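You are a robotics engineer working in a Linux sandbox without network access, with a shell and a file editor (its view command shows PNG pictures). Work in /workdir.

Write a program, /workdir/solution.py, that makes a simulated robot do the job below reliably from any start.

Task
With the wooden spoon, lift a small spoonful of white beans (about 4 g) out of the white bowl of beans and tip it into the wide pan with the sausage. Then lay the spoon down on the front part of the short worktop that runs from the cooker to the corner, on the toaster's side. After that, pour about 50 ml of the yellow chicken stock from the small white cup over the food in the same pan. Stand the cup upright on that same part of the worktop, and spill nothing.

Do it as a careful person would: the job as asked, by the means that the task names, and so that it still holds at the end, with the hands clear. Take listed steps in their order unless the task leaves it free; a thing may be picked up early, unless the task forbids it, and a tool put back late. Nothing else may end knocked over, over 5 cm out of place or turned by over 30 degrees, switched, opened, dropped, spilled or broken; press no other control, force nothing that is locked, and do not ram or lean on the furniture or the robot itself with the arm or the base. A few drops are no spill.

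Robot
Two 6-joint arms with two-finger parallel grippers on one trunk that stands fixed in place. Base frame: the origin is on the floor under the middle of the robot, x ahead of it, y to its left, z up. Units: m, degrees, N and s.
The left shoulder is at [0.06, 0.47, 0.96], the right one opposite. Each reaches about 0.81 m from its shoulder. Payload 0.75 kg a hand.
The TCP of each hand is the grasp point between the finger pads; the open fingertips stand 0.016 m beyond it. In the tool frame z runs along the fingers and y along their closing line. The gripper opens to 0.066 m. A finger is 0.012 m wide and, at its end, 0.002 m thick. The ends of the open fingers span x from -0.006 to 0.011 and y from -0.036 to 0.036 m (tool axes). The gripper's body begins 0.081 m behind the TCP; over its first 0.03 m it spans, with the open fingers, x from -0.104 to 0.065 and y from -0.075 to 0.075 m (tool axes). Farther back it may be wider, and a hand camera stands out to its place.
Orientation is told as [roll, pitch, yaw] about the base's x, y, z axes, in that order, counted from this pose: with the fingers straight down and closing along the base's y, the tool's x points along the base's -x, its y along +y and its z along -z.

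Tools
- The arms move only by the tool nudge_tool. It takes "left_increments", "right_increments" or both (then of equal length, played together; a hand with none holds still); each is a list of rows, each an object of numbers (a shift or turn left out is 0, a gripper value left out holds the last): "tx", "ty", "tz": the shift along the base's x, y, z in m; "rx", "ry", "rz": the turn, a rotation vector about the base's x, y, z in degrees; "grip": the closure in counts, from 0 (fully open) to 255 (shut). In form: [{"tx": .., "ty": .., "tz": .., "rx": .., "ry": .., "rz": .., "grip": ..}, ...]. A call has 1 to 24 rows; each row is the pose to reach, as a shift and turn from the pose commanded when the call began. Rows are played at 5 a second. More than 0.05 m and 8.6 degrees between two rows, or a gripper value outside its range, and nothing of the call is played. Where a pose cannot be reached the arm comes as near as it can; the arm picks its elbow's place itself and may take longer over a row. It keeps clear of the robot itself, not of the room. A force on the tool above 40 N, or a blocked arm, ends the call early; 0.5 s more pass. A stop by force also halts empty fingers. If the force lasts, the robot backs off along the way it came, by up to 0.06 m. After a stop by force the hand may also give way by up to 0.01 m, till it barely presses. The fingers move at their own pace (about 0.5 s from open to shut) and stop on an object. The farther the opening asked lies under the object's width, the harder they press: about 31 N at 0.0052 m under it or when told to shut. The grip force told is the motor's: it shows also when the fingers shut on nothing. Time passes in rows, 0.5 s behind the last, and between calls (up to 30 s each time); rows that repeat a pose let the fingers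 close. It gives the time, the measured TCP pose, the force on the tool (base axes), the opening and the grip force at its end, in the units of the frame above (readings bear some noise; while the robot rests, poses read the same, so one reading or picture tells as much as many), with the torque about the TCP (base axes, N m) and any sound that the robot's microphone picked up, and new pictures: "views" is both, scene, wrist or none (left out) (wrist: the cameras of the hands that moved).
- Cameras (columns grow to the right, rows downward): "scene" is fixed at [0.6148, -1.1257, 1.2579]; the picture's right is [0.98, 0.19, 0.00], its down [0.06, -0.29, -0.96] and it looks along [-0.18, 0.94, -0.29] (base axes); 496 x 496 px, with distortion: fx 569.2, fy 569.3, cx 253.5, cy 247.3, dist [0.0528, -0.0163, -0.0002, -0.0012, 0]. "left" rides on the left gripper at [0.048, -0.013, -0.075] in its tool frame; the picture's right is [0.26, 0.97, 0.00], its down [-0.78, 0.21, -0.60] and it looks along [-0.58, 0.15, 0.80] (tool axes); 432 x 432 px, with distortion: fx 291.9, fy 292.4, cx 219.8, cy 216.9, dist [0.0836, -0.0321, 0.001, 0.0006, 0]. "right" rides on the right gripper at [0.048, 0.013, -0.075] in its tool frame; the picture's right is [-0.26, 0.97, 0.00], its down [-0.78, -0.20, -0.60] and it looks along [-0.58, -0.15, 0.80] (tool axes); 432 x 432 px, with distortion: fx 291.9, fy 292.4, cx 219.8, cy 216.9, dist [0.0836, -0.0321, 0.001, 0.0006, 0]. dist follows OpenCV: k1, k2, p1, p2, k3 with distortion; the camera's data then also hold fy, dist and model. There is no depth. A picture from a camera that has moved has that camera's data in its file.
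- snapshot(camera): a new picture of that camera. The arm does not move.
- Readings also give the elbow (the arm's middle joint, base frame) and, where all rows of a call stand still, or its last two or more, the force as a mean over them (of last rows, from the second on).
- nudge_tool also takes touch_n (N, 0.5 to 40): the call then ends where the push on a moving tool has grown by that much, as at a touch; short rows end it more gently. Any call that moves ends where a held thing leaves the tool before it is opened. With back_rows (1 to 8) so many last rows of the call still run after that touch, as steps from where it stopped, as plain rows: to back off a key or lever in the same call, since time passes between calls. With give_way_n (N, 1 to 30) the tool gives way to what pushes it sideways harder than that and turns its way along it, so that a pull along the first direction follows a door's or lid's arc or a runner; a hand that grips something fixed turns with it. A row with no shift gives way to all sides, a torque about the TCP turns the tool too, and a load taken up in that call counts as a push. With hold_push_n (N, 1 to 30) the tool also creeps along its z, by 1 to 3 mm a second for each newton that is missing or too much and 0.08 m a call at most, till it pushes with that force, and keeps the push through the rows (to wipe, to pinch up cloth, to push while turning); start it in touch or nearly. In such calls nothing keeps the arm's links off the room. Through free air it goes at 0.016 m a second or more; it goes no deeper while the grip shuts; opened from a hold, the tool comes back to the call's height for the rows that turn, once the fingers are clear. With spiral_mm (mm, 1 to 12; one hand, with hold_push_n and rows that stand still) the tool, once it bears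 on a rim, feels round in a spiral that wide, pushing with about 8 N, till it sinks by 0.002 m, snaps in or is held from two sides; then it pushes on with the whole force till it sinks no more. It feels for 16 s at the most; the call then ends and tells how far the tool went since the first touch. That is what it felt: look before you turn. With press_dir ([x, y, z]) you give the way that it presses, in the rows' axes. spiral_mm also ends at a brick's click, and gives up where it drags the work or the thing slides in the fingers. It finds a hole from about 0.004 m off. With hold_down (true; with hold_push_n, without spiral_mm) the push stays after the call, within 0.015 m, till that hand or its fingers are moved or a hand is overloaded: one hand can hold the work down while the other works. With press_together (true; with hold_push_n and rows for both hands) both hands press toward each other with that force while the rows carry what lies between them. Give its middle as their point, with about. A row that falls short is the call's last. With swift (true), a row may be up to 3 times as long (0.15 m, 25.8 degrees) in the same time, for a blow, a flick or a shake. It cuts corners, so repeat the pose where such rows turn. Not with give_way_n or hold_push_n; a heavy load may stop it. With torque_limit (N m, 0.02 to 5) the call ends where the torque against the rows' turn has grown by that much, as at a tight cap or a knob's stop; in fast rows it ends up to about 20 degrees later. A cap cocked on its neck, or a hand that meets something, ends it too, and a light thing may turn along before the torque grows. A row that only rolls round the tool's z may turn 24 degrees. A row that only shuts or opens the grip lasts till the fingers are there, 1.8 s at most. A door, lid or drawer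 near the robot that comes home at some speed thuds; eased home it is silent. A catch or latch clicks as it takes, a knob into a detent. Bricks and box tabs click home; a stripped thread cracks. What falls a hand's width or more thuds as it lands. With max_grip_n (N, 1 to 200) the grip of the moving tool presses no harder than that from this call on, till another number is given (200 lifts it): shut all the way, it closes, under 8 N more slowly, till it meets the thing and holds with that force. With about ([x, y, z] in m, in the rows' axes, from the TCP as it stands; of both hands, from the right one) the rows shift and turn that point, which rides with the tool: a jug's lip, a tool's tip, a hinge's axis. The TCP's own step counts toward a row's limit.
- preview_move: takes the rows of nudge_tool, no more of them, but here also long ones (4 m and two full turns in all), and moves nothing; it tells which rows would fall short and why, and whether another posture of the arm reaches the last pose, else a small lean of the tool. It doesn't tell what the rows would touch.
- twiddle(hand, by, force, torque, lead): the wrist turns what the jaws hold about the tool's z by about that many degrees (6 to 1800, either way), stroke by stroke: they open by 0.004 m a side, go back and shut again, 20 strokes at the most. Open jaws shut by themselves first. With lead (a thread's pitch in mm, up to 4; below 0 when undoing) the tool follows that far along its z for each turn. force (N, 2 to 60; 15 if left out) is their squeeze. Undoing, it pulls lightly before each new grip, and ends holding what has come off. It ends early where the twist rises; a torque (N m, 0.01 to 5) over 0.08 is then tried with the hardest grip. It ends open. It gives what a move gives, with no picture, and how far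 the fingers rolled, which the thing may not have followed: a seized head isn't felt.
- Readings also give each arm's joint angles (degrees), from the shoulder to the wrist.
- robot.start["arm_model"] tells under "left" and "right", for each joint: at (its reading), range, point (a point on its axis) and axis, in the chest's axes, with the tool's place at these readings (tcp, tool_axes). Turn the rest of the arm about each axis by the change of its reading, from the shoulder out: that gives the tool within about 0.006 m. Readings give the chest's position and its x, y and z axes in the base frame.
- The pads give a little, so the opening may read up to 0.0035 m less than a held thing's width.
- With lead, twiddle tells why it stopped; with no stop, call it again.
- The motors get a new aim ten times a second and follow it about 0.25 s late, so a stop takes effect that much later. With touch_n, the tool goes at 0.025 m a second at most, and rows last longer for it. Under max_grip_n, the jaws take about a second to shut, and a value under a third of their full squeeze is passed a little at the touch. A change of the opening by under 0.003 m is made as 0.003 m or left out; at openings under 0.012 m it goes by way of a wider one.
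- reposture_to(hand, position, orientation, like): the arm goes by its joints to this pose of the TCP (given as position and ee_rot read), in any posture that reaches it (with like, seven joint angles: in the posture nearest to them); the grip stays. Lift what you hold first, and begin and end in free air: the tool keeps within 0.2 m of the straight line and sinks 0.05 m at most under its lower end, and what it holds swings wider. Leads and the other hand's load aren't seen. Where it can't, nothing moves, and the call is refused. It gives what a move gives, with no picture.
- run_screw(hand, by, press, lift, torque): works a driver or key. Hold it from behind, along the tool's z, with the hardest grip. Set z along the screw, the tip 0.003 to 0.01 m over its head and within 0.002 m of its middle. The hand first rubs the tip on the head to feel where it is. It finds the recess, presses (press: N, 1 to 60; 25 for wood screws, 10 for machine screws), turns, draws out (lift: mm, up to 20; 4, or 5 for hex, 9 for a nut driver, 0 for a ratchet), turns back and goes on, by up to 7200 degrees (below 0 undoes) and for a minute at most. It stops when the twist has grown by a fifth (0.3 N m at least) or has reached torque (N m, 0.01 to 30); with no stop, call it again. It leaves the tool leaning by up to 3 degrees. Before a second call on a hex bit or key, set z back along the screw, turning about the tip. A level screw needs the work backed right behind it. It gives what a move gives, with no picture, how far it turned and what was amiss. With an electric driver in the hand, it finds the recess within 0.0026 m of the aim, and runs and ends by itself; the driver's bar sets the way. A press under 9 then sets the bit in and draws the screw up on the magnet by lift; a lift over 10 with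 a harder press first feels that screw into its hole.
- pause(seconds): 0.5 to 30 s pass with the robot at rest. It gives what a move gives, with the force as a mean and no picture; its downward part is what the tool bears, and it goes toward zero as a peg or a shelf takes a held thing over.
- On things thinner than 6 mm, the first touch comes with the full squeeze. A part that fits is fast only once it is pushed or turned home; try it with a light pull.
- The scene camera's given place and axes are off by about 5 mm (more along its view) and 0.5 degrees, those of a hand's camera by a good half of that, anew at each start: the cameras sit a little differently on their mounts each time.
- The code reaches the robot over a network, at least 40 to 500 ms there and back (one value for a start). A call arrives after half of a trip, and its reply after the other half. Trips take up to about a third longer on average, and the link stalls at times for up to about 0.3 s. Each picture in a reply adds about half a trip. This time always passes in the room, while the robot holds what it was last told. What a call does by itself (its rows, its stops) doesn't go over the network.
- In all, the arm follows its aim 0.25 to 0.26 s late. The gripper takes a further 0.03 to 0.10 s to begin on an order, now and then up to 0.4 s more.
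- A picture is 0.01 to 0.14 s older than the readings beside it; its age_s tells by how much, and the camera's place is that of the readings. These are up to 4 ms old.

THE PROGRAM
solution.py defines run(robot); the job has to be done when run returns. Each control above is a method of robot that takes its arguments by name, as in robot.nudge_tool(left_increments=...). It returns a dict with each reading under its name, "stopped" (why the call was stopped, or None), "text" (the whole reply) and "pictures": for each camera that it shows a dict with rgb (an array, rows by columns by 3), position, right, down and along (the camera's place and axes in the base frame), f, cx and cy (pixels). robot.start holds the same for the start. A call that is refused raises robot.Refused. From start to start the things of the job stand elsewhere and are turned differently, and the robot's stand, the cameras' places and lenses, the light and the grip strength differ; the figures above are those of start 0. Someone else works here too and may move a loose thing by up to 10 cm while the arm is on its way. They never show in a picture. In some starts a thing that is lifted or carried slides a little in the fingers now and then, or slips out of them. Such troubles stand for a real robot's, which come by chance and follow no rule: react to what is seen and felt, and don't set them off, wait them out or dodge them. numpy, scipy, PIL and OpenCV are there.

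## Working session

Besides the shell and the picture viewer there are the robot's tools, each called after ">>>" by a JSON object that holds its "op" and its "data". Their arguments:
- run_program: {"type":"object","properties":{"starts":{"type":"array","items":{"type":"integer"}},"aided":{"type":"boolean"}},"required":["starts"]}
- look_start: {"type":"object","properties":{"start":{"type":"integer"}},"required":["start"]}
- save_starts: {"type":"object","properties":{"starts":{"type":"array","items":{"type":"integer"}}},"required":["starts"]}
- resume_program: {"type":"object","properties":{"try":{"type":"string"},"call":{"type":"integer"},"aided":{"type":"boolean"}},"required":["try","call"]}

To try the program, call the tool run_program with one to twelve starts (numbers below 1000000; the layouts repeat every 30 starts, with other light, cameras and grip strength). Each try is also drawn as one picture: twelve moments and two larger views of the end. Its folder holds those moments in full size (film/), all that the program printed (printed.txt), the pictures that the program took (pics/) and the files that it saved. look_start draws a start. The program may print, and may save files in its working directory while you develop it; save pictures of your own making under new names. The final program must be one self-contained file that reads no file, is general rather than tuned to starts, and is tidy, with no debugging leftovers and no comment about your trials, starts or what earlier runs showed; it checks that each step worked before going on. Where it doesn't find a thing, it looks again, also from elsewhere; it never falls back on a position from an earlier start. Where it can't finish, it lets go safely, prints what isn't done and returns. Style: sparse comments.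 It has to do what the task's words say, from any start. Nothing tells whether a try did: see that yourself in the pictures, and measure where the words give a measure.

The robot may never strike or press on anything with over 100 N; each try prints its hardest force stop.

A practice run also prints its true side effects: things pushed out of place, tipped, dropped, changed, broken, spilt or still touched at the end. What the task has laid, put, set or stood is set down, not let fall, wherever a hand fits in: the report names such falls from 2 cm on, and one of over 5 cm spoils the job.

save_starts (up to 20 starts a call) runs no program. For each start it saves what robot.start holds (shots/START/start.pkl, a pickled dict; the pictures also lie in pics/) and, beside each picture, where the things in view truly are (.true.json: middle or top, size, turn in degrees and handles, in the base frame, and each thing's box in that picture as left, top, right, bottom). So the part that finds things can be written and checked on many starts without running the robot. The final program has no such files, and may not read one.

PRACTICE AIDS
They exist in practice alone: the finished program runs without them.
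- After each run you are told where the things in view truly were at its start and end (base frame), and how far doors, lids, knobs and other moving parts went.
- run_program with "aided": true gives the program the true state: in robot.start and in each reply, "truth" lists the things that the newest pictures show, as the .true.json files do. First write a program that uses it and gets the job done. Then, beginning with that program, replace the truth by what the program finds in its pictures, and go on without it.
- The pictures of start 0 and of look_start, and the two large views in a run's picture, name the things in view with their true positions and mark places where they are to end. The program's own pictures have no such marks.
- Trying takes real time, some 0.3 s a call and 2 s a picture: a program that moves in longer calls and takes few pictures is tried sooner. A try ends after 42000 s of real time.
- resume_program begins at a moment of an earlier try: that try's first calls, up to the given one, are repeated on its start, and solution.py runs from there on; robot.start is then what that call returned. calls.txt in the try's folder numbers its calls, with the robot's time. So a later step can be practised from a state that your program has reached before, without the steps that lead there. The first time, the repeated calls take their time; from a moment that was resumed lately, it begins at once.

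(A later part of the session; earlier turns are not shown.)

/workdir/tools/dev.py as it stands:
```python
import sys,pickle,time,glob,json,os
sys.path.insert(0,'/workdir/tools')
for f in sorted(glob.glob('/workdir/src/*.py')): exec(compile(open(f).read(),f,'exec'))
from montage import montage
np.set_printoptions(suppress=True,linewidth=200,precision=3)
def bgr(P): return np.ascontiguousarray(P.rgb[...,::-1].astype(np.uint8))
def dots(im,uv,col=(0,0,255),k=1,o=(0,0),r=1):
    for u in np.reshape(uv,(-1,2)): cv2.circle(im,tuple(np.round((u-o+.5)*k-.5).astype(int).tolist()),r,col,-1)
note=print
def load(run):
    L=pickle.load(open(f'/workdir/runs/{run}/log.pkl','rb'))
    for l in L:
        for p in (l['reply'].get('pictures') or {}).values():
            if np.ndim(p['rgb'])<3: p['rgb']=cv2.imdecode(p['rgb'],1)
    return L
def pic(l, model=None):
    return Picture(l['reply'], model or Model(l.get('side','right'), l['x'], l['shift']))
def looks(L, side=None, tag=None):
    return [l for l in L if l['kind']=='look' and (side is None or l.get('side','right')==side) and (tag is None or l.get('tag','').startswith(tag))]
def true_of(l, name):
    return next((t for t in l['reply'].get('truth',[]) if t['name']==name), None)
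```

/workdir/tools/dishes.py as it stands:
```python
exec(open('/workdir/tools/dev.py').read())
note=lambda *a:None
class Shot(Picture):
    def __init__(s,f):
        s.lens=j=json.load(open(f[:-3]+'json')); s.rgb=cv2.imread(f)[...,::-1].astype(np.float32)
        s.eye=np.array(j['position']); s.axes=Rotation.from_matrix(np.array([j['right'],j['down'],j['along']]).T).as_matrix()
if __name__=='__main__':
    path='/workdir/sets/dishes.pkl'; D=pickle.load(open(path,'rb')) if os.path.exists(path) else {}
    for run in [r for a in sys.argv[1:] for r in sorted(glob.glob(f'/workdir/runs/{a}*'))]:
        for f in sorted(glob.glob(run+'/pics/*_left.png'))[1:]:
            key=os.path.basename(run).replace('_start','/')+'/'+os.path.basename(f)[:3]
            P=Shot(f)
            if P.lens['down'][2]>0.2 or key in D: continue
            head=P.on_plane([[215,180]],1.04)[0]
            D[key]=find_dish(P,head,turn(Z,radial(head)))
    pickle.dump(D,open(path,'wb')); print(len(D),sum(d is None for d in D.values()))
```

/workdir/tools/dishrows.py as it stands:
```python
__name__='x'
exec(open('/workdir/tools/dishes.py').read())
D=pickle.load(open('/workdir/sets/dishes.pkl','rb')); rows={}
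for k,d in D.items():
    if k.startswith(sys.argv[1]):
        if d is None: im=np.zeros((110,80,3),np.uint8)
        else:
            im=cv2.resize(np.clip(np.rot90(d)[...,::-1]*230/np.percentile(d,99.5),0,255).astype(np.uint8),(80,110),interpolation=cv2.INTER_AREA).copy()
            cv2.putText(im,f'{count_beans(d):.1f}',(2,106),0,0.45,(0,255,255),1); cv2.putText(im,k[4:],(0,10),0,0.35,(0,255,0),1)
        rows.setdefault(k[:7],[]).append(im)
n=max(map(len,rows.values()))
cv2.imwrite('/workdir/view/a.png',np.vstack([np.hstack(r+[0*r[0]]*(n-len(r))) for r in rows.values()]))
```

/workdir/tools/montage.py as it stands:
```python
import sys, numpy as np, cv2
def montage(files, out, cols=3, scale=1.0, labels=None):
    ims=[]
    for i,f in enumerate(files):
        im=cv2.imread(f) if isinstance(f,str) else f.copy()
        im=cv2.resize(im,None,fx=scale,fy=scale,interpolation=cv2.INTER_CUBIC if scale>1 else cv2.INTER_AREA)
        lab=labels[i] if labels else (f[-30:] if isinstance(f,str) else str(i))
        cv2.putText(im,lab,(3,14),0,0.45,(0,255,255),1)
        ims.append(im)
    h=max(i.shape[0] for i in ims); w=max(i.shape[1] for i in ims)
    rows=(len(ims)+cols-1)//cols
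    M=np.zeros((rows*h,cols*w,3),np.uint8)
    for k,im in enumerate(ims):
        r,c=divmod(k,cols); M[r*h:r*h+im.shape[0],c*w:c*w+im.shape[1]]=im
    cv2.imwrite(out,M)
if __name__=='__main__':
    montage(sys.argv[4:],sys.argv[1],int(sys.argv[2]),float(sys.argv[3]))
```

View /workdir/view/a.png

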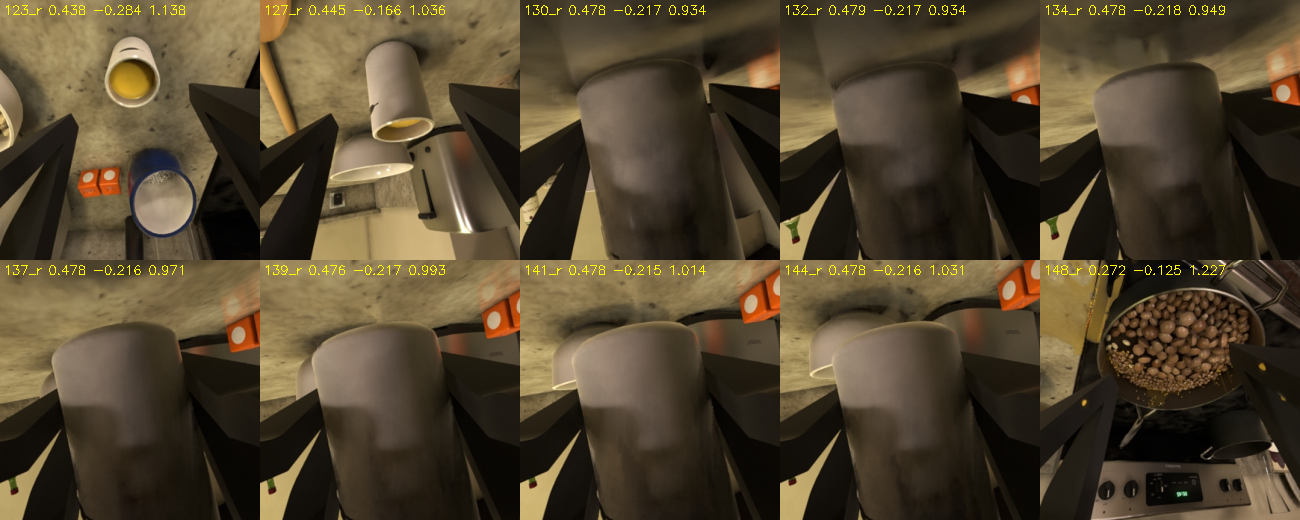

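```bash
cd /workdir && ls runs/042_start200 && grep -n "" runs/042_start200/calls.txt | sed -n 120,175p | cut -c1-220
```

```text
calls.txt
film
film.png
pics
printed.txt
solution.py
120:120 176.4 s nudge_tool
121:121 177.7 s nudge_tool
122:122 181.1 s nudge_tool
123:123 181.2 s snapshot
124:124 181.4 s snapshot
125:125 183.7 s nudge_tool
126:126 183.8 s snapshot
127:127 186.0 s nudge_tool
128:128 186.1 s snapshot
129:129 187.8 s nudge_tool
130:130 187.9 s snapshot
131:131 190.4 s nudge_tool
132:132 190.6 s snapshot
133:133 192.9 s nudge_tool
134:134 193.0 s snapshot
135:135 196.0 s nudge_tool
136:136 196.1 s snapshot
137:137 199.0 s nudge_tool
138:138 199.1 s snapshot
139:139 200.8 s nudge_tool
140:140 200.9 s snapshot
141:141 202.2 s nudge_tool
142:142 202.3 s snapshot
143:143 203.8 s nudge_tool
144:144 203.9 s snapshot
145:145 205.2 s nudge_tool
146:146 205.4 s snapshot
147:147 207.0 s nudge_tool
148:148 207.1 s snapshot
149:149 208.5 s nudge_tool
150:150 208.6 s snapshot
151:151 210.2 s nudge_tool
152:152 210.3 s snapshot
153:153 211.6 s nudge_tool
154:154 211.7 s snapshot
155:155 213.3 s nudge_tool
156:156 213.4 s snapshot
157:157 214.8 s nudge_tool
158:158 214.9 s snapshot
159:159 216.4 s nudge_tool
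160:160 216.6 s snapshot
161:161 217.9 s nudge_tool
162:162 218.0 s snapshot
163:163 221.7 s nudge_tool
164:164 221.8 s snapshot
165:165 222.8 s nudge_tool
166:166 222.9 s snapshot
167:167 225.2 s nudge_tool
168:168 225.3 s snapshot
169:169 227.4 s nudge_tool
170:170 227.5 s snapshot
171:171 229.3 s nudge_tool
172:172 229.4 s snapshot
173:173 232.0 s nudge_tool
174:174 232.1 s snapshot
175:175 234.5 s nudge_tool
```

```bash
cd /workdir && python3 tools/dishes.py 042 2>&1 | tail -15; python3 tools/dishrows.py 042 2>&1 | tail -5; cp view/a.png view/dishrows_042.png; python3 tools/enddiff.py 042 2>&1 | tail -5; cp view/a.png view/enddiff_042.png; head -30 tools/pan2.py; head -30 tools/enddiff.py
```

```text
532 1
import sys,glob,cv2,json,numpy as np,os
sys.path.insert(0,'/workdir/tools')
from montage import montage
ims=[];lab=[]
num=lambda f:int(os.path.basename(f).split('_')[0])
for run in [r for a in sys.argv[1:] for r in sorted(glob.glob(f'/workdir/runs/{a}*'))]:
    fs=sorted(glob.glob(run+'/pics/*.png'),key=num)
    i=[i for i,f in enumerate(fs[:-1]) if f.endswith('right.png') and fs[i+1].endswith('left.png') and json.load(open(f[:-3]+'json'))['position'][2]>1.18][-1]
    a,b=[(255*(cv2.imread(f)/255.)**0.8).astype(np.uint8) for f in fs[i:i+2]]
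    ims+=[a[:290,30:400],b[:290,:370]]; lab+=[os.path.basename(run)[9:]]*2
montage(ims,'/workdir/view/a.png',4,0.95,lab)
import sys,cv2,numpy as np,glob,os
sys.path.insert(0,'/workdir/tools')
from montage import montage
ims=[];lab=[]
for run in [r for a in sys.argv[1:] for r in sorted(glob.glob(f'/workdir/runs/{a}*'))]:
    fs=sorted(glob.glob(run+'/film/*')); a,b=[cv2.imread(f)[:,120:520].astype(float) for f in (fs[0],fs[-1])]
    k=np.median((b.sum(2)+3)/(a.sum(2)+3)); d=b-a*k
    yel=cv2.GaussianBlur(np.clip(d[...,2]-d[...,0],-20,20)*(a.mean(2)<50),(0,0),15); _,_,_,(x,y)=cv2.minMaxLoc(yel)
    im=np.clip(60+5*d,0,255).astype(np.uint8); im=cv2.copyMakeBorder(im,120,120,120,120,cv2.BORDER_CONSTANT)
    ims.append(im[y+120-80:y+120+100,x:x+240]); lab.append(os.path.basename(run)[9:])
montage(ims,'/workdir/view/a.png',4,1.5,lab)
```

View /workdir/view/dishrows_042.png

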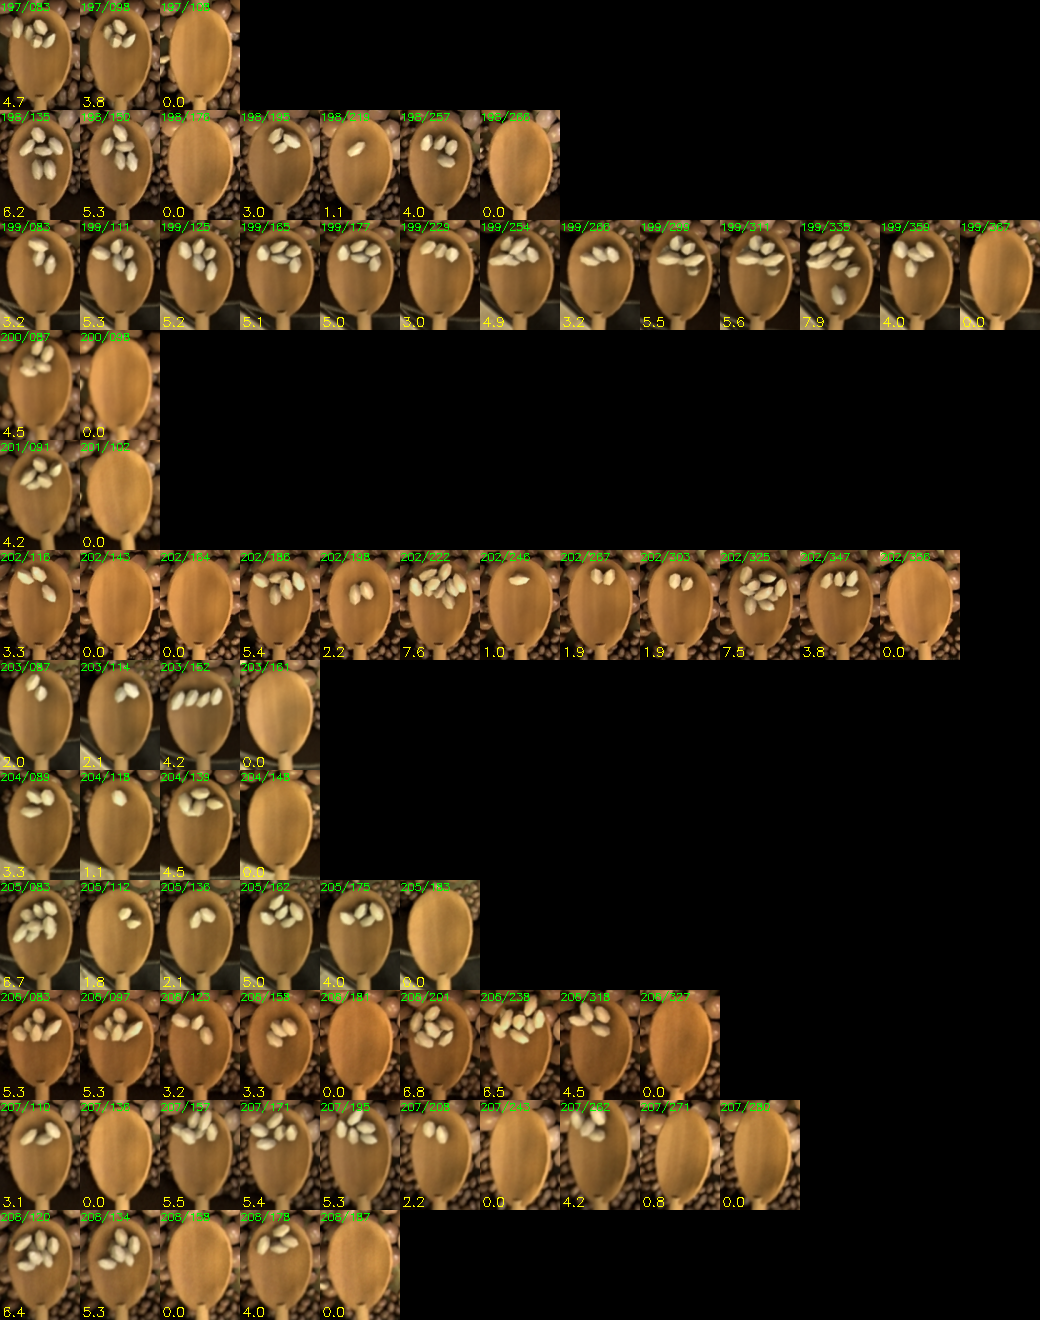

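View /workdir/view/enddiff_042.png

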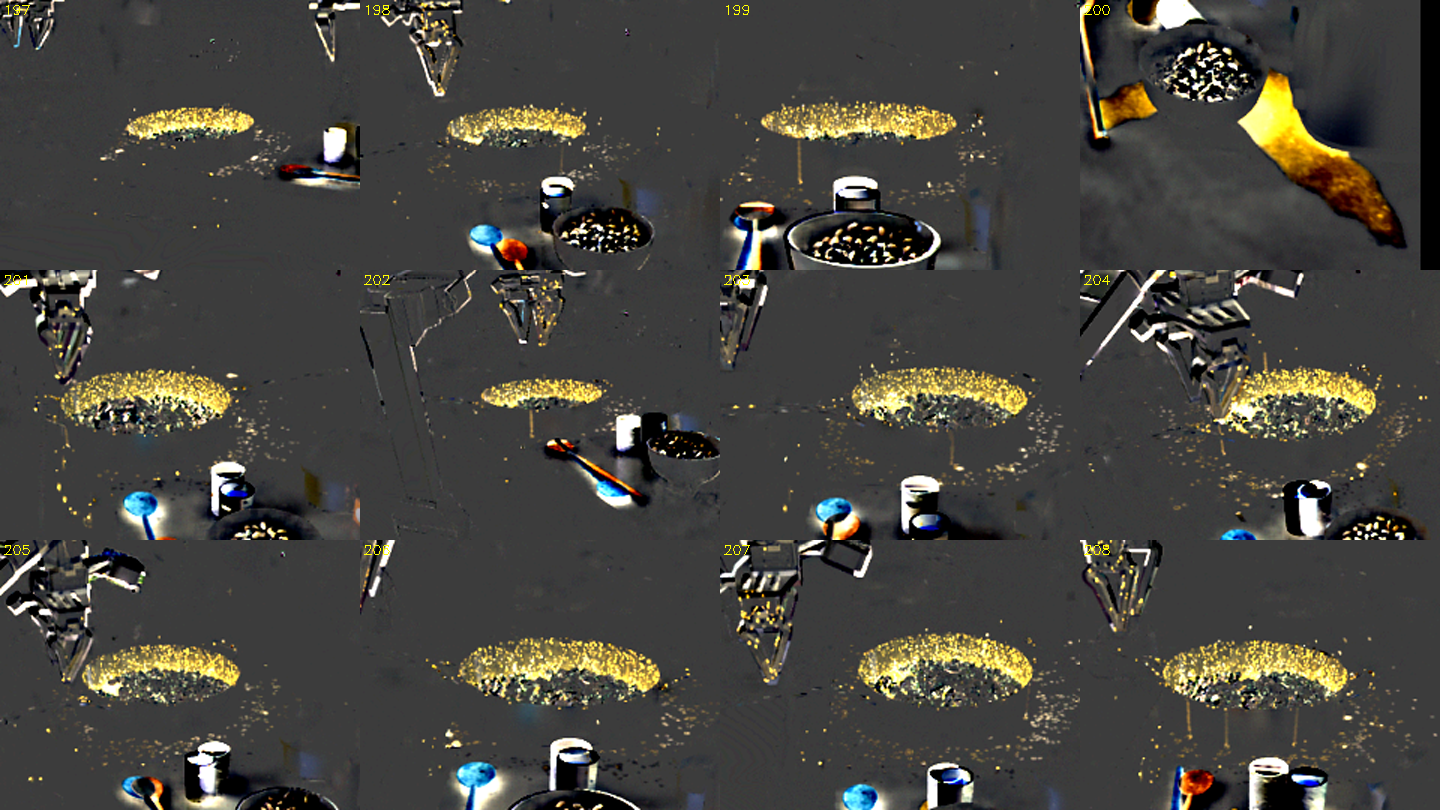

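```bash
cd /workdir && python3 tools/pan2.py 042 2>&1 | tail -5; cp view/a.png view/pan2_042.png
```

```text
(no output)
```

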